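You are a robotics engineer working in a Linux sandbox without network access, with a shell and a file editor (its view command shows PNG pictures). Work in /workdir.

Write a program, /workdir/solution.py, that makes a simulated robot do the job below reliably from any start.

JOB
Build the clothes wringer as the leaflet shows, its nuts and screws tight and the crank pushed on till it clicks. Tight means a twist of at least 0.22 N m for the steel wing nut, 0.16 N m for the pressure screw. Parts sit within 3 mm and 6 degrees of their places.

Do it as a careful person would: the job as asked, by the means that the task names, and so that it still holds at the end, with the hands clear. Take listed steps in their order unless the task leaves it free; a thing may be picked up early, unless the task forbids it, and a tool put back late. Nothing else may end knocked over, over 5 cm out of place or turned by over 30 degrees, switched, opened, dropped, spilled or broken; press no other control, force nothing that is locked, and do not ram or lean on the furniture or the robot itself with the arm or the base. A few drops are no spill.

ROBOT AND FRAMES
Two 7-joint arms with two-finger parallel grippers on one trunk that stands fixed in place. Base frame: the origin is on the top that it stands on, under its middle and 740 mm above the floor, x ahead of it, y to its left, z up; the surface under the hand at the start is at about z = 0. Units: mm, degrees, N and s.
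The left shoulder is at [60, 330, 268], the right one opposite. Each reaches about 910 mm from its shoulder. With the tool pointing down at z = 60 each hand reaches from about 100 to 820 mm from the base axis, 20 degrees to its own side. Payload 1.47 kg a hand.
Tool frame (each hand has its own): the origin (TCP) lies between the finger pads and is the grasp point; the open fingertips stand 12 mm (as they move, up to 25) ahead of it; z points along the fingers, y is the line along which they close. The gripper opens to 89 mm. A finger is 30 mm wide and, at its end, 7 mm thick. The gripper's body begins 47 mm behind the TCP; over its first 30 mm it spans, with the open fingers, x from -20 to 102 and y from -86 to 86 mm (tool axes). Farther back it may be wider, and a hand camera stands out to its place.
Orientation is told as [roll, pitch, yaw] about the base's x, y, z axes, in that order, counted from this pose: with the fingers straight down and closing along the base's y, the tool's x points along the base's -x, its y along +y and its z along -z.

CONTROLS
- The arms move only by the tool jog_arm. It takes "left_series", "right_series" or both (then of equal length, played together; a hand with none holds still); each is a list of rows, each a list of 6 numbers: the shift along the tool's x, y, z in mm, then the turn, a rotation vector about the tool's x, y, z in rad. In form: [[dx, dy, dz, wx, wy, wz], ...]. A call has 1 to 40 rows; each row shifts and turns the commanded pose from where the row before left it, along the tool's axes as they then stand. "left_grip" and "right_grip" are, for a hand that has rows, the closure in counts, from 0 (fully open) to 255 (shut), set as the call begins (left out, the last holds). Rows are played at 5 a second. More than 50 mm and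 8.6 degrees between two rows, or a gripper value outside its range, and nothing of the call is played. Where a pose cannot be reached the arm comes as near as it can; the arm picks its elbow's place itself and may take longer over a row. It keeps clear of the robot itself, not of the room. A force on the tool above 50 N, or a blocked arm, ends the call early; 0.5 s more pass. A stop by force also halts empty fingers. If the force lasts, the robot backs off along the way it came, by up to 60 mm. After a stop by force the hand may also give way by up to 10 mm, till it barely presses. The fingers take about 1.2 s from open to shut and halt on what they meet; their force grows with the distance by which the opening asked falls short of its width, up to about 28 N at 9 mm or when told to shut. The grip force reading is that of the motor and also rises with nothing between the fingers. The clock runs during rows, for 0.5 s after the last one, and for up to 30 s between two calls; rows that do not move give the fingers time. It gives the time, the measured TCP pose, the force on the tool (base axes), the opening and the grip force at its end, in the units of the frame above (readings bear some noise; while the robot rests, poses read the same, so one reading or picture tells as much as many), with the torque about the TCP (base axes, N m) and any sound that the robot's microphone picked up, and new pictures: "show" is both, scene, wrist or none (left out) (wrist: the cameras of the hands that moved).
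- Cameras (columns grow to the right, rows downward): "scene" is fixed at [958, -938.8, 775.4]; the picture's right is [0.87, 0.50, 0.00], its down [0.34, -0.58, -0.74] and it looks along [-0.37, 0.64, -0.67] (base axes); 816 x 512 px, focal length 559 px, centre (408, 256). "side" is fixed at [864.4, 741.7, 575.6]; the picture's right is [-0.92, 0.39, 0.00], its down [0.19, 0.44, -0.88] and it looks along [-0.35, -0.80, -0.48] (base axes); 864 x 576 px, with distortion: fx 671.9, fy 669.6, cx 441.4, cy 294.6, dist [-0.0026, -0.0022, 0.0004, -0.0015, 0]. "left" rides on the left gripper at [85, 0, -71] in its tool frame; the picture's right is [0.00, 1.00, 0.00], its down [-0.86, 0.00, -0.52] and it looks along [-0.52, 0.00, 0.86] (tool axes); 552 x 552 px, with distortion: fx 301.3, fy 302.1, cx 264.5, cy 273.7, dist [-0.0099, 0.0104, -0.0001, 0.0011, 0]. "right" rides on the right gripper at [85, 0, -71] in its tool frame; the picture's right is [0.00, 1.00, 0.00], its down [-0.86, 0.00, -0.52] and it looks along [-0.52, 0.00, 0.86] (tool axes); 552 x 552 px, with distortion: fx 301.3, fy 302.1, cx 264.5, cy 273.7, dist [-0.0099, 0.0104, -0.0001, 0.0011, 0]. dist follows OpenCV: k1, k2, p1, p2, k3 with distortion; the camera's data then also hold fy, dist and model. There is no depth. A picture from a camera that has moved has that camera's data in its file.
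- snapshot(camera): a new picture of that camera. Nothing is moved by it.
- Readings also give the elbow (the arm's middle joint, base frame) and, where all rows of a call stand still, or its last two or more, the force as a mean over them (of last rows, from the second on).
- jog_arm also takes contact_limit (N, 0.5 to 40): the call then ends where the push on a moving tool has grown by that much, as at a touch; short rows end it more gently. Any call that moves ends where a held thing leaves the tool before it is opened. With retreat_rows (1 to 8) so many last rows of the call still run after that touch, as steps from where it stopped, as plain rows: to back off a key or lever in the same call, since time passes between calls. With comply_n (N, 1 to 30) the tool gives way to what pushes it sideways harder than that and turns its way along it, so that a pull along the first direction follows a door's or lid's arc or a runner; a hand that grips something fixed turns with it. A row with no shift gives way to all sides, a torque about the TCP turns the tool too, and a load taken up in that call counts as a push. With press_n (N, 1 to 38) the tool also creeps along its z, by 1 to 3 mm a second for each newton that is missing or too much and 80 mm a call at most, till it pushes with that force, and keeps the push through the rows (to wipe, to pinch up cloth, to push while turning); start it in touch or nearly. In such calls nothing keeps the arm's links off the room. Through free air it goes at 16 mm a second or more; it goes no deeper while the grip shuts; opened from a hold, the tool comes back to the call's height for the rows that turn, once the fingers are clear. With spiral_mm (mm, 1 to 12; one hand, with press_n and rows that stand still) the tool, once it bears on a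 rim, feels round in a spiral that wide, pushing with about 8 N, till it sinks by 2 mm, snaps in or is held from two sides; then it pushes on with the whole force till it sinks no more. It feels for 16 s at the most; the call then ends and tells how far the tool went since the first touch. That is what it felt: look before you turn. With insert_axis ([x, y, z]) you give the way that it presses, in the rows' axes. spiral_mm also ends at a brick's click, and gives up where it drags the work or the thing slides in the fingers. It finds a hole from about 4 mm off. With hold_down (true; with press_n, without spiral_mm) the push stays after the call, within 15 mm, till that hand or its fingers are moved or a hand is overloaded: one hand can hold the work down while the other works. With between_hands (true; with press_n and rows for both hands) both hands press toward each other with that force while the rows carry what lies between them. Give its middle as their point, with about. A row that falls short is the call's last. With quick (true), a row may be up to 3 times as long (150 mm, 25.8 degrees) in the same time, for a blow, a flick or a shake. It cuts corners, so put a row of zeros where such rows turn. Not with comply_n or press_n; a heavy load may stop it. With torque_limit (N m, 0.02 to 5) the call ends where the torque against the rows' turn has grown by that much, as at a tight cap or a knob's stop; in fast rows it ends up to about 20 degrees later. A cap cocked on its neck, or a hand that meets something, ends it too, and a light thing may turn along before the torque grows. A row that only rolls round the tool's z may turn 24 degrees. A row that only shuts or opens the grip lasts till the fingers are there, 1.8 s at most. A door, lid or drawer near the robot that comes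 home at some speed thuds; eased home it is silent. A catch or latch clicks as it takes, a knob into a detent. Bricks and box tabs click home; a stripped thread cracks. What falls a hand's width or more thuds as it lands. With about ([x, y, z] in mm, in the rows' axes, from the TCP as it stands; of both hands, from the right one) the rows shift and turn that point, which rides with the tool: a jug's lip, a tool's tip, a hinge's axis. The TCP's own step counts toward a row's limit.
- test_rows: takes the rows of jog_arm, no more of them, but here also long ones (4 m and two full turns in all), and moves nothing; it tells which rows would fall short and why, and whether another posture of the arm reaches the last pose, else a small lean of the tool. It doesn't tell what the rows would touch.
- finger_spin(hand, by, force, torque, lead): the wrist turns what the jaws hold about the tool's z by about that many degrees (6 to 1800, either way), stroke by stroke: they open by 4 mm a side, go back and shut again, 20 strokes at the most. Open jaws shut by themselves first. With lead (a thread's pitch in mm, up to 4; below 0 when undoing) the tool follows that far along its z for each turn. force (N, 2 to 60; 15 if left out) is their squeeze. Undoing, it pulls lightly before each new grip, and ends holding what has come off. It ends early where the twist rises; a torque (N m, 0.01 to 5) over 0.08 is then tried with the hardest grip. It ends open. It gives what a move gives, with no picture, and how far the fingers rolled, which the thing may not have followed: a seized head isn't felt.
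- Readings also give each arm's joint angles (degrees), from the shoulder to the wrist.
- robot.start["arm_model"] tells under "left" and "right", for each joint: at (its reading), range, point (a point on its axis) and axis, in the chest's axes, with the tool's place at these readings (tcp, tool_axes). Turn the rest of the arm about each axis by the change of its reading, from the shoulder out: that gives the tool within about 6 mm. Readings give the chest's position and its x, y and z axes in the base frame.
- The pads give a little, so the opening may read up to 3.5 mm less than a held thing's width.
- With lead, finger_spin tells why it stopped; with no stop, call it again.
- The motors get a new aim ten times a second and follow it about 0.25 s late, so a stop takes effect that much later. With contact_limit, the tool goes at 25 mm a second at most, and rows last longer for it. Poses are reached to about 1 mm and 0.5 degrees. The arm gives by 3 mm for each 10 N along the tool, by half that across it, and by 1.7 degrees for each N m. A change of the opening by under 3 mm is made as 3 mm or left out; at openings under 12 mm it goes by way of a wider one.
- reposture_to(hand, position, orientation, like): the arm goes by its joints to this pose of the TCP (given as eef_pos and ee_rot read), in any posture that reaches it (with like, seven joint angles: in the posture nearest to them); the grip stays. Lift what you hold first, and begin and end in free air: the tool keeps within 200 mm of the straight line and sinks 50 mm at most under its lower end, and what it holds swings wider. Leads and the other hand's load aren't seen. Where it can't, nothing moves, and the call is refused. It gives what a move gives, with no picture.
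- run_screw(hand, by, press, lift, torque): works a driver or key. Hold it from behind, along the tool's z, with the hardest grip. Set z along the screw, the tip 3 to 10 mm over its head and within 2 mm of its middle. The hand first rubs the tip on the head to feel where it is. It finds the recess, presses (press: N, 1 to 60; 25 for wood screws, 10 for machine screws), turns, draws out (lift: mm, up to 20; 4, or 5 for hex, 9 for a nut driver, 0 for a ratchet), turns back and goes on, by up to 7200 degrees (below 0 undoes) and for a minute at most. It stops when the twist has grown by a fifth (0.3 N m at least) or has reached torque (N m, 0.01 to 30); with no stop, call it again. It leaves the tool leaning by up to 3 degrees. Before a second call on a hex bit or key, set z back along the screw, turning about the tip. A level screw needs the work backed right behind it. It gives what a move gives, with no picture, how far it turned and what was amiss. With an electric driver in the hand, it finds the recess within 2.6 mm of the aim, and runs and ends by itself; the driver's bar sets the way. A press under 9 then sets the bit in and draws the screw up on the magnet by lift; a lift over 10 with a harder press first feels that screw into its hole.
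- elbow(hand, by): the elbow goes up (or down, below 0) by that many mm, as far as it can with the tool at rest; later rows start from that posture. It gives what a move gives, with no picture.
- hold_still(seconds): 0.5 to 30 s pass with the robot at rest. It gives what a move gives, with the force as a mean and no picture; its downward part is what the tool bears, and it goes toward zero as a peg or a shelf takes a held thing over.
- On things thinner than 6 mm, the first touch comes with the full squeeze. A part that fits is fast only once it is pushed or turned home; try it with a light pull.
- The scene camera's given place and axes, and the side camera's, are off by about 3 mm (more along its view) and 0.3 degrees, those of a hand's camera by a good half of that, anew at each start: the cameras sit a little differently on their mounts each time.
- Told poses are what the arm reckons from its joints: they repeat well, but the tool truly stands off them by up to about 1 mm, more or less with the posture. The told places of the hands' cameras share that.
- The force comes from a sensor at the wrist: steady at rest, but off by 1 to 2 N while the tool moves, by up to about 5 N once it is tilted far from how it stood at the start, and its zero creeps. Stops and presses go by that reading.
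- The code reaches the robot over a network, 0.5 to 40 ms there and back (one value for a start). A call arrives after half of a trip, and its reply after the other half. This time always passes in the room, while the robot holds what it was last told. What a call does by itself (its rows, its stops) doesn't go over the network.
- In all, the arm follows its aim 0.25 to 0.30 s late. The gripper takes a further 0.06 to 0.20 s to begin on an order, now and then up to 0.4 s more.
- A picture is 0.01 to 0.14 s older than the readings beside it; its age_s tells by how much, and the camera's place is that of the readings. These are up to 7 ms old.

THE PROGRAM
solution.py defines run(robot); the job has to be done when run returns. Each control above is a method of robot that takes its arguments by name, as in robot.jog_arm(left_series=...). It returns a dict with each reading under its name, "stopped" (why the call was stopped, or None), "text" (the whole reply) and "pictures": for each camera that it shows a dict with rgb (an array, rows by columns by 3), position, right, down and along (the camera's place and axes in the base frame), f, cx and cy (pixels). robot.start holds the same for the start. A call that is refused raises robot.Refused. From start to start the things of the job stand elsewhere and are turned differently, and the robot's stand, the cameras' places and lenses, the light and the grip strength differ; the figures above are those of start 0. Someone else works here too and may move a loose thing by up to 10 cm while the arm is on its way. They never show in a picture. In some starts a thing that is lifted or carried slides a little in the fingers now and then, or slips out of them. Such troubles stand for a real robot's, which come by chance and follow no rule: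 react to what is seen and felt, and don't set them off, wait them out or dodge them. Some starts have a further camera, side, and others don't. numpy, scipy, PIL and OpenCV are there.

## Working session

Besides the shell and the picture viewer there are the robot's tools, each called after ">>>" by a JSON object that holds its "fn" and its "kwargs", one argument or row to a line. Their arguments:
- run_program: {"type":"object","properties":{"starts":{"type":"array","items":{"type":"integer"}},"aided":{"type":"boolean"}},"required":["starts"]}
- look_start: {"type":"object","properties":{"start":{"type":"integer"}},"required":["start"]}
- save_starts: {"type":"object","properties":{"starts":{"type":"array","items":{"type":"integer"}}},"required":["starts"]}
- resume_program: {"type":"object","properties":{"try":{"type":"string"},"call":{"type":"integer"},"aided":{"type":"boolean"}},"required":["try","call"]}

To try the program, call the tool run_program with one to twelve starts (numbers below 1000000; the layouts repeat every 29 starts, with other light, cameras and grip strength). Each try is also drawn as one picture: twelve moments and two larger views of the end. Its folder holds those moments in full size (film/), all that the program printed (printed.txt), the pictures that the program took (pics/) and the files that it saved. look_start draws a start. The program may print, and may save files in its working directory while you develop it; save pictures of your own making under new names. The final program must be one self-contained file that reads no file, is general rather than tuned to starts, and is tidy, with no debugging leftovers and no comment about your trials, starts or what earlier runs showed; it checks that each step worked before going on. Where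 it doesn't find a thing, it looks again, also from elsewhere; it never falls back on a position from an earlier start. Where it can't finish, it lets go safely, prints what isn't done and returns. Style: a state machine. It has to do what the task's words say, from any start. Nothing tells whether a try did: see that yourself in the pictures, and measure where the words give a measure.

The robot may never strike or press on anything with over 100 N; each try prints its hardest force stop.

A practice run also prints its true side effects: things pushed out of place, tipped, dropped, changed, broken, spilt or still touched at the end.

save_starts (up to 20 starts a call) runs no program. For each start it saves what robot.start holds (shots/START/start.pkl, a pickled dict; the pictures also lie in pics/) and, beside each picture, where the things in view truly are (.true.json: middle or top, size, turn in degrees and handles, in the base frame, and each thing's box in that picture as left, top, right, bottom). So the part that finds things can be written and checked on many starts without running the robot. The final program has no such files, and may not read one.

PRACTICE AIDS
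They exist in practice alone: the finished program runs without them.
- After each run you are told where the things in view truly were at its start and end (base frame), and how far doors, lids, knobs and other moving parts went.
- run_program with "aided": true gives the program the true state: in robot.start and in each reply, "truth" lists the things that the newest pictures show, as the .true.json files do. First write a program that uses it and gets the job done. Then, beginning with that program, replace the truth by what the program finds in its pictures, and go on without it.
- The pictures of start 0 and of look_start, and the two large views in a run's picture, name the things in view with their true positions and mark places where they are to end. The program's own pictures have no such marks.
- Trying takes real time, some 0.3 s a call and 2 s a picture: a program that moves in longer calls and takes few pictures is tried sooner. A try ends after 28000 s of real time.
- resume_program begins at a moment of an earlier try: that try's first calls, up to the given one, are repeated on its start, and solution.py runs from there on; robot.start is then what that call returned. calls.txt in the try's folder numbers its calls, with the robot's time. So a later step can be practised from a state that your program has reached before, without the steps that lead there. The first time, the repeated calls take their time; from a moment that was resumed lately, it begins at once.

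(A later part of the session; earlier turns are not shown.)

>>> {"fn": "run_program", "kwargs": {
  "starts": [0,1,2,3,4,5,7,8,9,14,23,26],
  "aided": true
}}

```text
start 0: the program ran to its end; ended at 2000 s after 1105 calls; force stops 0; side effects: none; picture: runs/016_start0/film.png
truly, at the start (base frame, mm): wringer frame middle [462.0, -173.0, 104.0], turned 94.0 degrees; drip pan middle [535.0, 45.0, 14.0], turned -178.0 degrees; plain roller middle [525.0, -376.0, 24.0], turned 90.0 degrees; crank roller middle [525.0, -448.0, 24.0], turned 90.0 degrees; brass bearing middle [640.0, -515.0, 14.0], turned 90.0 degrees; saddle block middle [508.0, -512.0, 18.0], turned -130.0 degrees; coil spring middle [605.0, -167.0, 16.0], turned 88.0 degrees; feed board middle [553.0, -598.0, 21.0], turned 12.0 degrees; brass bearing middle [565.0, -515.0, 14.0], turned 90.0 degrees; saddle block middle [387.0, -511.0, 18.0], turned 114.0 degrees; coil spring middle [665.0, -169.0, 16.0], turned 88.0 degrees; feed board middle [569.0, 269.0, 22.0], turned 178.0 degrees; pressure bar middle [532.0, 114.0, 20.0], turned -178.0 degrees; top beam middle [530.0, 183.0, 22.0], turned -178.0 degrees; steel wing nut middle [661.0, -281.0, 14.0], turned 88.0 degrees; pressure screw middle [603.0, -279.0, 29.0], turned 88.0 degrees
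truly, at the end (base frame, mm): wringer frame middle [462.0, -173.0, 104.0], turned 94.0 degrees; drip pan middle [461.0, -172.0, 22.0], turned -86.0 degrees; plain roller middle [461.0, -173.0, 70.0], turned -176.0 degrees; crank roller middle [460.0, -159.0, 110.0], turned -176.0 degrees; brass bearing middle [454.0, -55.0, 66.0], turned 94.0 degrees; saddle block middle [469.0, -291.0, 136.0], turned -86.0 degrees; coil spring middle [468.0, -292.0, 150.0], turned 97.0 degrees; feed board middle [527.0, 246.0, 10.0], turned 3.0 degrees; brass bearing middle [469.0, -291.0, 66.0], turned 94.0 degrees; saddle block middle [454.0, -55.0, 136.0], turned -86.0 degrees; coil spring middle [456.0, -55.0, 150.0], turned 96.0 degrees; feed board middle [536.0, 430.0, 18.0], turned -140.0 degrees; pressure bar middle [462.0, -173.0, 168.0], turned -86.0 degrees; top beam middle [462.0, -173.0, 192.0], turned 94.0 degrees; steel wing nut middle [449.0, -293.0, 210.0], turned 101.0 degrees; pressure screw middle [458.0, -115.0, 201.0], turned 163.0 degrees
END ('approach', 'near feed board') calls 1105 t 2000.2 real 10123

start 1: the program ran to its end; ended at 961 s after 497 calls; force stops 1, the hardest at 50 N; side effects: wringer screw is still touched; picture: runs/016_start1/film.png
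truly, at the start (base frame, mm): wringer frame middle [446.0, -176.0, 104.0], turned 87.0 degrees; drip pan middle [525.0, 43.0, 14.0], turned -180.0 degrees; plain roller middle [531.0, -377.0, 24.0], turned 90.0 degrees; crank roller middle [531.0, -449.0, 24.0], turned 90.0 degrees; brass bearing middle [646.0, -518.0, 14.0], turned 90.0 degrees; saddle block middle [513.0, -510.0, 18.0], turned -95.0 degrees; coil spring middle [603.0, -165.0, 16.0], turned 93.0 degrees; feed board middle [531.0, -583.0, 20.0], turned -180.0 degrees; brass bearing middle [571.0, -518.0, 14.0], turned 90.0 degrees; saddle block middle [455.0, -521.0, 18.0], turned 8.0 degrees; coil spring middle [663.0, -163.0, 16.0], turned 93.0 degrees; feed board middle [592.0, 248.0, 19.0], turned 0.0 degrees; pressure bar middle [525.0, 112.0, 20.0], turned -180.0 degrees; top beam middle [525.0, 181.0, 22.0], turned -180.0 degrees; steel wing nut middle [668.0, -274.0, 14.0], turned 93.0 degrees; pressure screw middle [610.0, -277.0, 29.0], turned 93.0 degrees
truly, at the end (base frame, mm): wringer frame middle [446.0, -176.0, 104.0], turned 87.0 degrees; drip pan middle [446.0, -174.0, 22.0], turned -93.0 degrees; plain roller middle [446.0, -177.0, 70.0], turned 177.0 degrees; crank roller middle [446.0, -162.0, 110.0], turned 177.0 degrees; brass bearing middle [452.0, -58.0, 66.0], turned 87.0 degrees; saddle block middle [440.0, -294.0, 136.0], turned -93.0 degrees; coil spring middle [441.0, -294.0, 150.0], turned 97.0 degrees; feed board middle [531.0, -583.0, 20.0], turned -180.0 degrees; brass bearing middle [440.0, -294.0, 66.0], turned 87.0 degrees; saddle block middle [451.0, -58.0, 136.0], turned 87.0 degrees; coil spring middle [451.0, -57.0, 150.0], turned 89.0 degrees;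 feed board middle [592.0, 248.0, 19.0], turned 0.0 degrees; pressure bar middle [446.0, -177.0, 168.0], turned -93.0 degrees; top beam middle [446.0, -175.0, 192.0], turned 87.0 degrees; steel wing nut middle [420.0, -293.0, 210.0], turned 98.0 degrees; pressure screw middle [610.0, -277.0, 29.0], turned 93.0 degrees
END ('recover', 'right pressure screw') calls 497 t 961.3 real 5299

start 2: the program ran to its end; ended at 760 s after 444 calls; force stops 3, the hardest at 50 N; side effects: none; picture: runs/016_start2/film.png
truly, at the start (base frame, mm): wringer frame middle [447.0, -210.0, 104.0], turned 91.0 degrees; drip pan middle [527.0, 15.0, 14.0], turned -175.0 degrees; plain roller middle [536.0, -424.0, 24.0], turned 86.0 degrees; crank roller middle [531.0, -496.0, 24.0], turned 86.0 degrees; brass bearing middle [642.0, -572.0, 14.0], turned 86.0 degrees; saddle block middle [487.0, -561.0, 18.0], turned 86.0 degrees; coil spring middle [594.0, -204.0, 16.0], turned 92.0 degrees; feed board middle [523.0, -629.0, 20.0], turned 176.0 degrees; brass bearing middle [567.0, -567.0, 14.0], turned 86.0 degrees; saddle block middle [394.0, -546.0, 18.0], turned -164.0 degrees; coil spring middle [654.0, -201.0, 16.0], turned 92.0 degrees; feed board middle [507.0, 225.0, 20.0], turned -175.0 degrees; pressure bar middle [521.0, 84.0, 20.0], turned -175.0 degrees; top beam middle [514.0, 153.0, 22.0], turned -175.0 degrees; steel wing nut middle [658.0, -313.0, 14.0], turned 92.0 degrees; pressure screw middle [600.0, -315.0, 29.0], turned 92.0 degrees
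truly, at the end (base frame, mm): wringer frame middle [511.0, -200.0, 104.0], turned 119.0 degrees; drip pan middle [512.0, -199.0, 22.0], turned -60.0 degrees; plain roller middle [511.0, -201.0, 70.0], turned -151.0 degrees; crank roller middle [506.0, -189.0, 110.0], turned -151.0 degrees; brass bearing middle [453.0, -97.0, 66.0], turned 119.0 degrees; saddle block middle [570.0, -303.0, 136.0], turned 119.0 degrees; coil spring middle [569.0, -303.0, 150.0], turned 123.0 degrees; feed board middle [522.0, -629.0, 20.0], turned 176.0 degrees; brass bearing middle [569.0, -304.0, 66.0], turned 119.0 degrees; saddle block middle [453.0, -98.0, 136.0], turned 119.0 degrees; coil spring middle [452.0, -99.0, 150.0], turned 124.0 degrees; feed board middle [507.0, 226.0, 20.0], turned -175.0 degrees; pressure bar middle [511.0, -201.0, 168.0], turned -61.0 degrees; top beam middle [512.0, -201.0, 192.0], turned -61.0 degrees; steel wing nut middle [733.0, -269.0, 14.0], turned 110.0 degrees; pressure screw middle [683.0, -287.0, 29.0], turned 114.0 degrees
END ('finish', 'right wing nut') calls 444 t 760.0 real 3946

start 3: the program ran to its end; ended at 1582 s after 793 calls; force stops 0; side effects: none; picture: runs/016_start3/film.png
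truly, at the start (base frame, mm): wringer frame middle [453.0, -207.0, 104.0], turned 89.0 degrees; drip pan middle [493.0, 25.0, 14.0], turned 174.0 degrees; plain roller middle [524.0, -427.0, 24.0], turned 95.0 degrees; crank roller middle [530.0, -499.0, 24.0], turned 95.0 degrees; brass bearing middle [651.0, -557.0, 14.0], turned 95.0 degrees; saddle block middle [497.0, -571.0, 18.0], turned 95.0 degrees; coil spring middle [604.0, -195.0, 16.0], turned 94.0 degrees; feed board middle [542.0, -632.0, 20.0], turned -175.0 degrees; brass bearing middle [576.0, -564.0, 14.0], turned 95.0 degrees; saddle block middle [422.0, -577.0, 18.0], turned 95.0 degrees; coil spring middle [664.0, -191.0, 16.0], turned 94.0 degrees; feed board middle [535.0, 228.0, 20.0], turned 177.0 degrees; pressure bar middle [529.0, 87.0, 20.0], turned 177.0 degrees; top beam middle [532.0, 155.0, 22.0], turned 177.0 degrees; steel wing nut middle [671.0, -303.0, 14.0], turned 94.0 degrees; pressure screw middle [613.0, -306.0, 29.0], turned 94.0 degrees
truly, at the end (base frame, mm): wringer frame middle [453.0, -207.0, 104.0], turned 89.0 degrees; drip pan middle [453.0, -208.0, 22.0], turned 89.0 degrees; plain roller middle [454.0, -207.0, 70.0], turned 179.0 degrees; crank roller middle [453.0, -195.0, 110.0], turned 179.0 degrees; brass bearing middle [455.0, -89.0, 66.0], turned 89.0 degrees; saddle block middle [451.0, -326.0, 136.0], turned 89.0 degrees; coil spring middle [451.0, -327.0, 150.0], turned 94.0 degrees; feed board middle [505.0, -209.0, 78.0], turned -91.0 degrees; brass bearing middle [452.0, -325.0, 66.0], turned 89.0 degrees; saddle block middle [454.0, -89.0, 136.0], turned 89.0 degrees; coil spring middle [454.0, -89.0, 150.0], turned 95.0 degrees; feed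 board middle [401.0, -205.0, 78.0], turned 89.0 degrees; pressure bar middle [453.0, -207.0, 168.0], turned -91.0 degrees; top beam middle [453.0, -208.0, 192.0], turned -91.0 degrees; steel wing nut middle [475.0, -89.0, 210.0], turned -47.0 degrees; pressure screw middle [453.0, -150.0, 201.0], turned 159.0 degrees
END ('finish', None) calls 793 t 1581.5 real 8099

start 4: the program ran to its end; ended at 1338 s after 650 calls; force stops 0; side effects: none; picture: runs/016_start4/film.png
truly, at the start (base frame, mm): wringer frame middle [466.0, -228.0, 104.0], turned 91.0 degrees; drip pan middle [523.0, 7.0, 14.0], turned 177.0 degrees; plain roller middle [518.0, -434.0, 24.0], turned 94.0 degrees; crank roller middle [523.0, -506.0, 24.0], turned 94.0 degrees; brass bearing middle [660.0, -559.0, 14.0], turned -118.0 degrees; saddle block middle [488.0, -577.0, 18.0], turned 94.0 degrees; coil spring middle [600.0, -208.0, 16.0], turned 90.0 degrees; feed board middle [533.0, -639.0, 20.0], turned -176.0 degrees; brass bearing middle [568.0, -572.0, 14.0], turned 94.0 degrees; saddle block middle [414.0, -583.0, 18.0], turned 94.0 degrees; coil spring middle [660.0, -208.0, 16.0], turned 90.0 degrees; feed board middle [533.0, 217.0, 20.0], turned 177.0 degrees; pressure bar middle [526.0, 76.0, 20.0], turned 177.0 degrees; top beam middle [529.0, 145.0, 22.0], turned 177.0 degrees; steel wing nut middle [660.0, -320.0, 14.0], turned 90.0 degrees; pressure screw middle [602.0, -320.0, 29.0], turned 90.0 degrees
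truly, at the end (base frame, mm): wringer frame middle [466.0, -227.0, 104.0], turned 91.0 degrees; drip pan middle [466.0, -225.0, 22.0], turned -89.0 degrees; plain roller middle [466.0, -226.0, 70.0], turned -179.0 degrees; crank roller middle [465.0, -214.0, 110.0], turned -179.0 degrees; brass bearing middle [464.0, -109.0, 66.0], turned -89.0 degrees; saddle block middle [467.0, -345.0, 136.0], turned 91.0 degrees; coil spring middle [468.0, -345.0, 150.0], turned 91.0 degrees; feed board middle [536.0, -634.0, 19.0], turned 74.0 degrees; brass bearing middle [468.0, -345.0, 66.0], turned 91.0 degrees; saddle block middle [464.0, -110.0, 136.0], turned 91.0 degrees; coil spring middle [464.0, -110.0, 150.0], turned 78.0 degrees; feed board middle [414.0, -229.0, 78.0], turned 91.0 degrees; pressure bar middle [466.0, -227.0, 168.0], turned -89.0 degrees; top beam middle [466.0, -227.0, 192.0], turned -89.0 degrees; steel wing nut middle [484.0, -109.0, 210.0], turned 103.0 degrees; pressure screw middle [465.0, -169.0, 201.0], turned 44.0 degrees
END ('finish', 'far feed board') calls 650 t 1338.4 real 7335

start 5: the program ran to its end; ended at 1606 s after 835 calls; force stops 0; side effects: none; picture: runs/016_start5/film.png
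truly, at the start (base frame, mm): wringer frame middle [450.0, -200.0, 104.0], turned 88.0 degrees; drip pan middle [521.0, 3.0, 14.0], turned -178.0 degrees; plain roller middle [539.0, -425.0, 24.0], turned 86.0 degrees; crank roller middle [535.0, -495.0, 24.0], turned 86.0 degrees; brass bearing middle [645.0, -571.0, 14.0], turned 86.0 degrees; saddle block middle [642.0, -636.0, 18.0], turned 159.0 degrees; coil spring middle [600.0, -208.0, 16.0], turned 90.0 degrees; feed board middle [466.0, -658.0, 22.0], turned -9.0 degrees; brass bearing middle [554.0, -588.0, 14.0], turned -80.0 degrees; saddle block middle [416.0, -557.0, 18.0], turned 86.0 degrees; coil spring middle [660.0, -208.0, 16.0], turned 90.0 degrees; feed board middle [540.0, 251.0, 21.0], turned 17.0 degrees; pressure bar middle [518.0, 72.0, 20.0], turned -178.0 degrees; top beam middle [516.0, 141.0, 22.0], turned -178.0 degrees; steel wing nut middle [660.0, -320.0, 14.0], turned 90.0 degrees; pressure screw middle [602.0, -320.0, 29.0], turned 90.0 degrees
truly, at the end (base frame, mm): wringer frame middle [450.0, -200.0, 104.0], turned 88.0 degrees; drip pan middle [450.0, -200.0, 22.0], turned -92.0 degrees; plain roller middle [451.0, -201.0, 70.0], turned 178.0 degrees; crank roller middle [450.0, -186.0, 110.0], turned 178.0 degrees; brass bearing middle [455.0, -83.0, 66.0], turned 88.0 degrees; saddle block middle [454.0, -82.0, 136.0], turned -92.0 degrees; coil spring middle [445.0, -320.0, 150.0], turned 89.0 degrees; feed board middle [397.0, -198.0, 78.0], turned 88.0 degrees; brass bearing middle [446.0, -318.0, 66.0], turned -92.0 degrees; saddle block middle [445.0, -319.0, 136.0], turned 88.0 degrees; coil spring middle [454.0, -83.0, 150.0], turned 87.0 degrees; feed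 board middle [607.0, 290.0, 6.0], turned 6.0 degrees; pressure bar middle [451.0, -200.0, 168.0], turned -92.0 degrees; top beam middle [450.0, -200.0, 192.0], turned -92.0 degrees; steel wing nut middle [475.0, -83.0, 210.0], turned 129.0 degrees; pressure screw middle [452.0, -142.0, 201.0], turned 158.0 degrees
END ('finish', 'far feed board') calls 835 t 1605.8 real 8472

start 7: the program ran to its end; ended at 1406 s after 666 calls; force stops 0; side effects: none; picture: runs/016_start7/film.png
truly, at the start (base frame, mm): wringer frame middle [455.0, -113.0, 104.0], turned 92.0 degrees; drip pan middle [525.0, 104.0, 14.0], turned 180.0 degrees; plain roller middle [551.0, -329.0, 24.0], turned 89.0 degrees; crank roller middle [550.0, -401.0, 24.0], turned 89.0 degrees; brass bearing middle [664.0, -471.0, 14.0], turned 89.0 degrees; saddle block middle [509.0, -469.0, 18.0], turned 89.0 degrees; coil spring middle [599.0, -110.0, 16.0], turned 93.0 degrees; feed board middle [549.0, -535.0, 20.0], turned 179.0 degrees; brass bearing middle [604.0, -464.0, 14.0], turned 172.0 degrees; saddle block middle [409.0, -457.0, 18.0], turned -19.0 degrees; coil spring middle [659.0, -107.0, 16.0], turned 93.0 degrees; feed board middle [585.0, 332.0, 22.0], turned 167.0 degrees; pressure bar middle [525.0, 173.0, 20.0], turned 180.0 degrees; top beam middle [525.0, 242.0, 22.0], turned 180.0 degrees; steel wing nut middle [664.0, -219.0, 14.0], turned 93.0 degrees; pressure screw middle [606.0, -222.0, 29.0], turned 93.0 degrees
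truly, at the end (base frame, mm): wringer frame middle [454.0, -113.0, 104.0], turned 92.0 degrees; drip pan middle [454.0, -112.0, 22.0], turned 92.0 degrees; plain roller middle [453.0, -112.0, 70.0], turned -178.0 degrees; crank roller middle [454.0, -98.0, 110.0], turned -178.0 degrees; brass bearing middle [450.0, 5.0, 66.0], turned 92.0 degrees; saddle block middle [458.0, -231.0, 136.0], turned 92.0 degrees; coil spring middle [457.0, -232.0, 150.0], turned 101.0 degrees; feed board middle [402.0, -114.0, 78.0], turned -88.0 degrees; brass bearing middle [458.0, -231.0, 66.0], turned -88.0 degrees; saddle block middle [450.0, 6.0, 136.0], turned -88.0 degrees; coil spring middle [450.0, 5.0, 150.0], turned 100.0 degrees; feed board middle [585.0, 332.0, 22.0], turned 167.0 degrees; pressure bar middle [455.0, -113.0, 168.0], turned 92.0 degrees; top beam middle [454.0, -113.0, 192.0], turned 92.0 degrees; steel wing nut middle [438.0, -231.0, 210.0], turned 132.0 degrees; pressure screw middle [453.0, -55.0, 201.0], turned 163.0 degrees
END ('finish', 'far feed board') calls 666 t 1406.0 real 7344

start 8: the program ran to its end; ended at 573 s after 283 calls; force stops 0; side effects: none; picture: runs/016_start8/film.png
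truly, at the start (base frame, mm): wringer frame middle [441.0, -11.0, 104.0], turned 87.0 degrees; drip pan middle [520.0, 204.0, 14.0], turned -179.0 degrees; plain roller middle [530.0, -228.0, 24.0], turned 95.0 degrees; crank roller middle [536.0, -300.0, 24.0], turned 95.0 degrees; brass bearing middle [656.0, -359.0, 14.0], turned 95.0 degrees; saddle block middle [501.0, -372.0, 18.0], turned 95.0 degrees; coil spring middle [607.0, -10.0, 16.0], turned 91.0 degrees; feed board middle [512.0, -464.0, 22.0], turned -14.0 degrees; brass bearing middle [581.0, -365.0, 14.0], turned 95.0 degrees; saddle block middle [427.0, -378.0, 18.0], turned 95.0 degrees; coil spring middle [667.0, -9.0, 16.0], turned 91.0 degrees; feed board middle [516.0, 415.0, 20.0], turned -179.0 degrees; pressure bar middle [519.0, 273.0, 20.0], turned -179.0 degrees; top beam middle [517.0, 342.0, 22.0], turned -179.0 degrees; steel wing nut middle [669.0, -121.0, 14.0], turned 91.0 degrees; pressure screw middle [611.0, -122.0, 29.0], turned 91.0 degrees
truly, at the end (base frame, mm): wringer frame middle [441.0, -11.0, 104.0], turned 87.0 degrees; drip pan middle [441.0, -10.0, 22.0], turned 87.0 degrees; plain roller middle [440.0, -10.0, 70.0], turned 177.0 degrees; crank roller middle [442.0, 4.0, 110.0], turned 177.0 degrees; brass bearing middle [447.0, 107.0, 66.0], turned 87.0 degrees; saddle block middle [435.0, -128.0, 136.0], turned 87.0 degrees; coil spring middle [436.0, -127.0, 150.0], turned 89.0 degrees; feed board middle [512.0, -464.0, 22.0], turned -14.0 degrees; brass bearing middle [435.0, -128.0, 66.0], turned 87.0 degrees; saddle block middle [447.0, 108.0, 136.0], turned -93.0 degrees; coil spring middle [667.0, -9.0, 16.0], turned 91.0 degrees; feed board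 middle [516.0, 415.0, 20.0], turned -179.0 degrees; pressure bar middle [519.0, 273.0, 20.0], turned -179.0 degrees; top beam middle [517.0, 342.0, 22.0], turned -179.0 degrees; steel wing nut middle [669.0, -121.0, 14.0], turned 91.0 degrees; pressure screw middle [611.0, -122.0, 29.0], turned 91.0 degrees
END ('finish', 'left spring') calls 283 t 572.8 real 2543

start 9: the program ran to its end; ended at 1727 s after 925 calls; force stops 0; side effects: none; picture: runs/016_start9/film.png
truly, at the start (base frame, mm): wringer frame middle [444.0, -219.0, 104.0], turned 90.0 degrees; drip pan middle [535.0, -3.0, 14.0], turned 180.0 degrees; plain roller middle [536.0, -416.0, 24.0], turned 91.0 degrees; crank roller middle [536.0, -488.0, 24.0], turned 91.0 degrees; brass bearing middle [652.0, -555.0, 14.0], turned 91.0 degrees; saddle block middle [497.0, -557.0, 18.0], turned 91.0 degrees; coil spring middle [600.0, -208.0, 16.0], turned 90.0 degrees; feed board middle [538.0, -621.0, 20.0], turned -179.0 degrees; brass bearing middle [577.0, -556.0, 14.0], turned 91.0 degrees; saddle block middle [422.0, -557.0, 18.0], turned 91.0 degrees; coil spring middle [660.0, -208.0, 16.0], turned 90.0 degrees; feed board middle [536.0, 208.0, 20.0], turned 180.0 degrees; pressure bar middle [535.0, 66.0, 20.0], turned 180.0 degrees; top beam middle [536.0, 135.0, 22.0], turned 180.0 degrees; steel wing nut middle [660.0, -320.0, 14.0], turned 90.0 degrees; pressure screw middle [602.0, -320.0, 29.0], turned 90.0 degrees
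truly, at the end (base frame, mm): wringer frame middle [444.0, -219.0, 104.0], turned 90.0 degrees; drip pan middle [444.0, -218.0, 22.0], turned -90.0 degrees; plain roller middle [443.0, -220.0, 70.0], turned 180.0 degrees; crank roller middle [444.0, -206.0, 110.0], turned -180.0 degrees; brass bearing middle [443.0, -101.0, 66.0], turned 90.0 degrees; saddle block middle [443.0, -337.0, 136.0], turned 90.0 degrees; coil spring middle [442.0, -337.0, 150.0], turned 90.0 degrees; feed board middle [496.0, -219.0, 78.0], turned 90.0 degrees; brass bearing middle [443.0, -337.0, 66.0], turned 90.0 degrees; saddle block middle [443.0, -101.0, 136.0], turned 90.0 degrees; coil spring middle [443.0, -101.0, 150.0], turned 90.0 degrees; feed board middle [391.0, -219.0, 78.0], turned 90.0 degrees; pressure bar middle [444.0, -219.0, 168.0], turned -90.0 degrees; top beam middle [443.0, -218.0, 192.0], turned -90.0 degrees; steel wing nut middle [464.0, -101.0, 210.0], turned 128.0 degrees; pressure screw middle [443.0, -160.0, 201.0], turned -21.0 degrees
END ('finish', 'crank') calls 925 t 1727.0 real 9324

start 14: the program ran to its end; ended at 1436 s after 715 calls; force stops 0; side effects: none; picture: runs/016_start14/film.png
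truly, at the start (base frame, mm): wringer frame middle [467.0, -199.0, 104.0], turned 92.0 degrees; drip pan middle [525.0, 4.0, 14.0], turned 180.0 degrees; plain roller middle [525.0, -426.0, 24.0], turned 90.0 degrees; crank roller middle [525.0, -497.0, 24.0], turned 90.0 degrees; brass bearing middle [640.0, -565.0, 14.0], turned 90.0 degrees; saddle block middle [485.0, -565.0, 18.0], turned 90.0 degrees; coil spring middle [613.0, -202.0, 16.0], turned 93.0 degrees; feed board middle [548.0, -655.0, 22.0], turned 164.0 degrees; brass bearing middle [543.0, -556.0, 14.0], turned 57.0 degrees; saddle block middle [410.0, -565.0, 18.0], turned 90.0 degrees; coil spring middle [673.0, -199.0, 16.0], turned 93.0 degrees; feed board middle [470.0, 250.0, 20.0], turned -8.0 degrees; pressure bar middle [525.0, 73.0, 20.0], turned 180.0 degrees; top beam middle [468.0, 133.0, 21.0], turned -178.0 degrees; steel wing nut middle [679.0, -311.0, 14.0], turned 93.0 degrees; pressure screw middle [621.0, -314.0, 29.0], turned 93.0 degrees
truly, at the end (base frame, mm): wringer frame middle [467.0, -198.0, 104.0], turned 92.0 degrees; drip pan middle [468.0, -197.0, 22.0], turned -88.0 degrees; plain roller middle [468.0, -200.0, 70.0], turned -178.0 degrees; crank roller middle [466.0, -186.0, 110.0], turned -178.0 degrees; brass bearing middle [464.0, -81.0, 66.0], turned 92.0 degrees; saddle block middle [463.0, -81.0, 136.0], turned 92.0 degrees; coil spring middle [472.0, -318.0, 150.0], turned 104.0 degrees; feed board middle [519.0, -196.0, 78.0], turned 92.0 degrees; brass bearing middle [472.0, -317.0, 66.0], turned 92.0 degrees; saddle block middle [471.0, -317.0, 136.0], turned 92.0 degrees; coil spring middle [462.0, -81.0, 150.0], turned 15.0 degrees; feed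 board middle [415.0, -201.0, 78.0], turned -88.0 degrees; pressure bar middle [467.0, -198.0, 168.0], turned -88.0 degrees; top beam middle [468.0, -198.0, 192.0], turned -88.0 degrees; steel wing nut middle [451.0, -317.0, 210.0], turned -78.0 degrees; pressure screw middle [466.0, -140.0, 201.0], turned -33.0 degrees
END ('finish', None) calls 715 t 1435.7 real 7691

start 23: the program ran to its end; ended at 2001 s after 1093 calls; force stops 0; side effects: wringer frame is still touched; wringer crank is still touched; picture: runs/016_start23/film.png
truly, at the start (base frame, mm): wringer frame middle [441.0, -157.0, 104.0], turned -91.0 degrees; drip pan middle [537.0, 40.0, 14.0], turned -180.0 degrees; plain roller middle [523.0, -379.0, 24.0], turned 86.0 degrees; crank roller middle [518.0, -451.0, 24.0], turned 86.0 degrees; brass bearing middle [628.0, -527.0, 14.0], turned 86.0 degrees; saddle block middle [473.0, -516.0, 18.0], turned 86.0 degrees; coil spring middle [611.0, -159.0, 16.0], turned 89.0 degrees; feed board middle [509.0, -584.0, 20.0], turned 176.0 degrees; brass bearing middle [538.0, -519.0, 14.0], turned -89.0 degrees; saddle block middle [399.0, -511.0, 18.0], turned 86.0 degrees; coil spring middle [671.0, -160.0, 16.0], turned 89.0 degrees; feed board middle [537.0, 251.0, 20.0], turned -180.0 degrees; pressure bar middle [537.0, 109.0, 20.0], turned -180.0 degrees; top beam middle [485.0, 176.0, 20.0], turned 2.0 degrees; steel wing nut middle [669.0, -272.0, 14.0], turned 89.0 degrees; pressure screw middle [611.0, -271.0, 29.0], turned 89.0 degrees
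truly, at the end (base frame, mm): wringer frame middle [441.0, -157.0, 104.0], turned -91.0 degrees; drip pan middle [441.0, -155.0, 22.0], turned -91.0 degrees; plain roller middle [441.0, -157.0, 70.0], turned 179.0 degrees; crank roller middle [442.0, -144.0, 110.0], turned 179.0 degrees; brass bearing middle [438.0, -275.0, 66.0], turned 89.0 degrees; saddle block middle [439.0, -276.0, 136.0], turned 89.0 degrees; coil spring middle [438.0, -276.0, 150.0], turned 103.0 degrees; feed board middle [494.0, -159.0, 78.0], turned 89.0 degrees; brass bearing middle [444.0, -39.0, 66.0], turned -91.0 degrees; saddle block middle [445.0, -39.0, 136.0], turned 89.0 degrees; coil spring middle [445.0, -39.0, 150.0], turned 86.0 degrees; feed board middle [389.0, -157.0, 78.0], turned 89.0 degrees; pressure bar middle [442.0, -157.0, 168.0], turned 89.0 degrees; top beam middle [442.0, -157.0, 192.0], turned -92.0 degrees; steel wing nut middle [419.0, -275.0, 210.0], turned 127.0 degrees; pressure screw middle [440.0, -215.0, 201.0], turned -22.0 degrees
END ('press_crank', 'crank') calls 1093 t 2001.1 real 10154

start 26: the program ran to its end; ended at 1524 s after 756 calls; force stops 0; side effects: none; picture: runs/016_start26/film.png
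truly, at the start (base frame, mm): wringer frame middle [472.0, -199.0, 104.0], turned 88.0 degrees; drip pan middle [542.0, 16.0, 14.0], turned -176.0 degrees; plain roller middle [535.0, -424.0, 24.0], turned 85.0 degrees; crank roller middle [529.0, -496.0, 24.0], turned 85.0 degrees; brass bearing middle [622.0, -576.0, 14.0], turned -2.0 degrees; saddle block middle [466.0, -550.0, 18.0], turned -31.0 degrees; coil spring middle [600.0, -208.0, 16.0], turned 90.0 degrees; feed board middle [480.0, -643.0, 22.0], turned 169.0 degrees; brass bearing middle [563.0, -568.0, 14.0], turned 85.0 degrees; saddle block middle [409.0, -555.0, 18.0], turned 85.0 degrees; coil spring middle [660.0, -208.0, 16.0], turned 90.0 degrees; feed board middle [529.0, 226.0, 20.0], turned -176.0 degrees; pressure bar middle [538.0, 84.0, 20.0], turned -176.0 degrees; top beam middle [534.0, 153.0, 22.0], turned -176.0 degrees; steel wing nut middle [660.0, -320.0, 14.0], turned 90.0 degrees; pressure screw middle [602.0, -320.0, 29.0], turned 90.0 degrees
truly, at the end (base frame, mm): wringer frame middle [472.0, -199.0, 104.0], turned 88.0 degrees; drip pan middle [472.0, -197.0, 22.0], turned -92.0 degrees; plain roller middle [471.0, -199.0, 70.0], turned 178.0 degrees; crank roller middle [473.0, -186.0, 110.0], turned 178.0 degrees; brass bearing middle [476.0, -81.0, 66.0], turned 88.0 degrees; saddle block middle [476.0, -81.0, 136.0], turned -92.0 degrees; coil spring middle [467.0, -316.0, 150.0], turned 82.0 degrees; feed board middle [420.0, -197.0, 78.0], turned -92.0 degrees; brass bearing middle [467.0, -317.0, 66.0], turned 88.0 degrees; saddle block middle [467.0, -317.0, 136.0], turned 88.0 degrees; coil spring middle [475.0, -80.0, 150.0], turned 87.0 degrees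; feed board middle [524.0, -202.0, 78.0], turned -92.0 degrees; pressure bar middle [472.0, -198.0, 168.0], turned -92.0 degrees; top beam middle [472.0, -199.0, 192.0], turned -92.0 degrees; steel wing nut middle [447.0, -316.0, 210.0], turned 96.0 degrees; pressure screw middle [474.0, -141.0, 201.0], turned 143.0 degrees
END ('finish', 'crank') calls 756 t 1524.1 real 7663
```

```bash
cd /workdir/runs; for s in 0 1 2 3 4 5 7 8 9 14 23 26; do echo "== $s"; awk '/^\[/{st=$0} /^Setback|^No |Traceback|leant|heard/{split(st,a," "); print a[1],a[2],substr(st,index(st,"]")+2,28),"|",substr($0,1,110)}' 016_start$s/log.txt | head -22; done | cut -c1-170
```

```text
== 0
[191 t=285 try_beside: drip pan  | Setback: the drip pan does not go in
[196 t=301 carry: drip pan (50.0, array | Setback: the frame is no longer where it was
[232 t=370 approach: drip pan ('right', | Setback: the pan is no longer where it was
[436 t=715 try_beside: crank roller  | Setback: the crank roller does not go in
[807 t=1441 try_beside: right pressure s | Setback: the right pressure screw has slid in the fingers
[840 t=1479 try_beside: right pressure s | Setback: the right pressure screw has slid in the fingers
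[982 t=1810 take: near feed board  | Setback: the fingers shut to 4.8 mm on the board
[1104 t=1998 approach: near feed board (' | Traceback (most recent call last):
== 1
[478 t=949 thread: right pressure screw | Setback: stopped in row 8 (right hand): the force on the tool passed its limit at 50 N (the readings are from 
[479 t=951 recover: right pressure scre | Setback: row 1 steps farther than a row can; nothing moved
[481 t=952 recover: right pressure scre | Setback: row 1 steps farther than a row can; nothing moved
[483 t=953 recover: right pressure scre | Setback: row 1 steps farther than a row can; nothing moved
[485 t=954 recover: right pressure scre | Setback: row 1 steps farther than a row can; nothing moved
[487 t=955 recover: right pressure scre | Setback: row 1 steps farther than a row can; nothing moved
[489 t=957 recover: right pressure scre | Setback: row 1 steps farther than a row can; nothing moved
[491 t=958 recover: right pressure scre | Setback: row 1 steps farther than a row can; nothing moved
[493 t=959 recover: right pressure scre | Setback: row 1 steps farther than a row can; nothing moved
[495 t=960 recover: right pressure scre | Setback: row 1 steps farther than a row can; nothing moved
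== 2
[369 t=667 try_beside: right wing nut  | Setback: the right wing nut does not go in
[384 t=684 try_beside: right wing nut  | Setback: the right wing nut has slid in the fingers
[427 t=732 try_beside: right wing nut  | Setback: the right wing nut has slid in the fingers
[429 t=733 recover: right wing nut  | Setback: the right arm was stopped: stopped in row 3 (right hand): the held thing left the tool; the commanded
[436 t=743 approach: right wing nut ('r | Setback: the right arm did not arrive: stopped in row 12 (right hand): the force on the tool passed its limit 
[441 t=752 search: right wing nut  | Setback: the right arm did not arrive: stopped in row 9 (right hand): the force on the tool passed its limit a
[442 t=755 search: right wing nut  | Setback: the right arm did not arrive: stopped in row 9 (right hand): the force on the tool passed its limit a
== 3
[35 t=96 take: drip pan  | Setback: the fingers met something beside the pan
[186 t=373 approach: left saddle ('righ | Setback: the saddle is no longer where it was
[600 t=1256 take: near feed board  | Setback: the fingers shut to 29.3 mm on the board
[691 t=1415 carry: far feed board (45.5, | Setback: the right arm did not arrive: stopped in row 4 (right hand): the held thing left the tool; the comman
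[701 t=1428 take: far feed board  | Setback: the fingers met something beside the board
[714 t=1446 take: far feed board  | Setback: the right arm was stopped: stopped in row 4 (right hand): the held thing left the tool; the commanded
[765 t=1530 press_crank: crank  |    #784 jog_arm  ['heard: snap']
== 4
[519 t=1064 try_beside: left pressure sc | Setback: the left pressure screw has slid in the fingers
[622 t=1284 carry: far feed board (44.0, | Setback: the right arm did not arrive: stopped in row 17 (right hand): the held thing left the tool; the comma
[637 t=1312 take: far feed board  | Setback: the fingers shut to 2.0 mm on the board
== 5
[607 t=1241 take: near feed board  | Setback: the fingers shut to 27.9 mm on the board
[642 t=1310 take: near feed board  | Setback: the fingers shut to 26.9 mm on the board
[674 t=1361 take: near feed board  | Setback: the fingers shut to 24.8 mm on the board
[686 t=1385 take: near feed board  | Setback: the fingers shut to 0.0 mm on the board
[761 t=1503 take: far feed board  | Setback: the fingers met something beside the board
[772 t=1518 take: far feed board  | Setback: the fingers met something beside the board
[783 t=1533 take: far feed board  | Setback: the fingers met something beside the board
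[794 t=1548 take: far feed board  | Setback: the fingers met something beside the board
[805 t=1563 take: far feed board  | Setback: the fingers met something beside the board
[816 t=1578 take: far feed board  | Setback: the fingers met something beside the board
[827 t=1593 take: far feed board  | Setback: the fingers met something beside the board
== 7
[59 t=144 carry: right bearing (32.8,  | Setback: the right arm did not arrive: stopped in row 7 (right hand): the held thing left the tool; the comman
[320 t=608 take: right wing nut  | Setback: the right arm was stopped: stopped in row 4 (right hand): the held thing left the tool; the commanded
[665 t=1402 search: far feed board  | No board is to be found that can be taken.
== 8
[282 t=568 search: left spring  | No spring is to be found that can be taken.
== 9
[498 t=1027 try_beside: left pressure sc | Setback: the left pressure screw has slid in the fingers
[549 t=1087 try_beside: left pressure sc | Setback: the left pressure screw has slid in the fingers
[641 t=1192 try_beside: left pressure sc | Setback: the left pressure screw does not go in
[728 t=1382 take: near feed board  | Setback: the fingers shut to 26.4 mm on the board
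[760 t=1434 take: near feed board  | Setback: the fingers shut to 0.0 mm on the board
[886 t=1641 check: crank  | Setback: the crank is not to be seen in its place
[924 t=1723 search: crank  | No crank is to be found that can be taken.
== 14
[238 t=452 approach: left spring ('righ | Setback: the spring is no longer where it was
[638 t=1302 take: far feed board  | Setback: the fingers shut to 0.0 mm on the board
[694 t=1392 press_crank: crank  |    #708 jog_arm  ['heard: snap']
== 23
[59 t=139 carry: right bearing (33.2,  | Setback: the right arm did not arrive: stopped in row 5 (right hand): the held thing left the tool; the comman
[472 t=956 try_beside: right pressure s | Setback: the right pressure screw has slid in the fingers
[561 t=1060 try_beside: right pressure s | Setback: the right pressure screw does not go in
[654 t=1168 try_beside: right pressure s | Setback: the right pressure screw does not go in
[892 t=1645 take: near feed board  | Setback: the fingers shut to 3.2 mm on the board
[905 t=1672 take: near feed board  | Setback: the fingers shut to 0.0 mm on the board
[918 t=1700 take: near feed board  | Setback: the fingers shut to 0.0 mm on the board
[930 t=1723 take: near feed board  | Setback: the fingers shut to 0.0 mm on the board
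[943 t=1745 take: near feed board  | Setback: the fingers shut to 0.0 mm on the board
[955 t=1768 take: near feed board  | Setback: the fingers shut to 0.0 mm on the board
[989 t=1832 take: far feed board  | Setback: the fingers shut to 0.0 mm on the board
[1001 t=1852 take: far feed board  | Setback: the fingers shut to 0.0 mm on the board
[1013 t=1870 take: far feed board  | Setback: the fingers shut to 0.0 mm on the board
[1086 t=1981 press_crank: crank  | Traceback (most recent call last):
== 26
[54 t=126 try_beside: drip pan  | Setback: the drip pan has slid in the fingers
[606 t=1254 take: near feed board  | Setback: the fingers shut to 0.0 mm on the board
[666 t=1352 take: far feed board  | Setback: the fingers shut to 0.0 mm on the board
[755 t=1520 search: crank  | No crank is to be found that can be taken.
```

```bash
cd /workdir; ls dev runs | head -100; wc -l dev/p*.py
```

```text
dev:
build.py
crop.py
e1.py
e2.py
ed.py
ev1.py
ev2.py
ev3.py
ex1.py
ex2.py
ex_base.py
fake.py
frame.pkl
lib.py
m2.py
m3.py
m4.py
m5.py
m6.py
m_frame.py
mfit.py
old1
old2
p10_geom.py
p20_shape.py
p30_parts.py
p40_vision.py
p50_arm.py
p60_plan.py
p65_way.py
p70_job.py
show.py
st.py
t1.py
t10.py
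t11.py
t12.py
t13.py
t14.py
t15.py
t16.py
t17.py
t18.py
t19.py
t2.py
t20.py
t21.py
t3.py
t4.py
t5.py
t6.py
t7.py
t8.py
t9.py
tail.py
tools.py
x1.py
x2.py
x3.py
x4.py

runs:
003_start0
004_start0
005_start0
006_start0
007_start0
008_start0
009_start1
009_start10
009_start14
009_start15
009_start16
009_start22
009_start23
009_start26
009_start5
009_start6
009_start7
009_start8
010_start0
011_start0
011_start1
011_start10
011_start14
011_start15
011_start16
011_start22
011_start23
011_start5
011_start6
011_start7
011_start8
012_start0
012_start1
012_start10
012_start14
012_start15
012_start22
   74 dev/p10_geom.py
  146 dev/p20_shape.py
  144 dev/p30_parts.py
  266 dev/p40_vision.py
  223 dev/p50_arm.py
  393 dev/p60_plan.py
  172 dev/p65_way.py
  414 dev/p70_job.py
 1832 total
```

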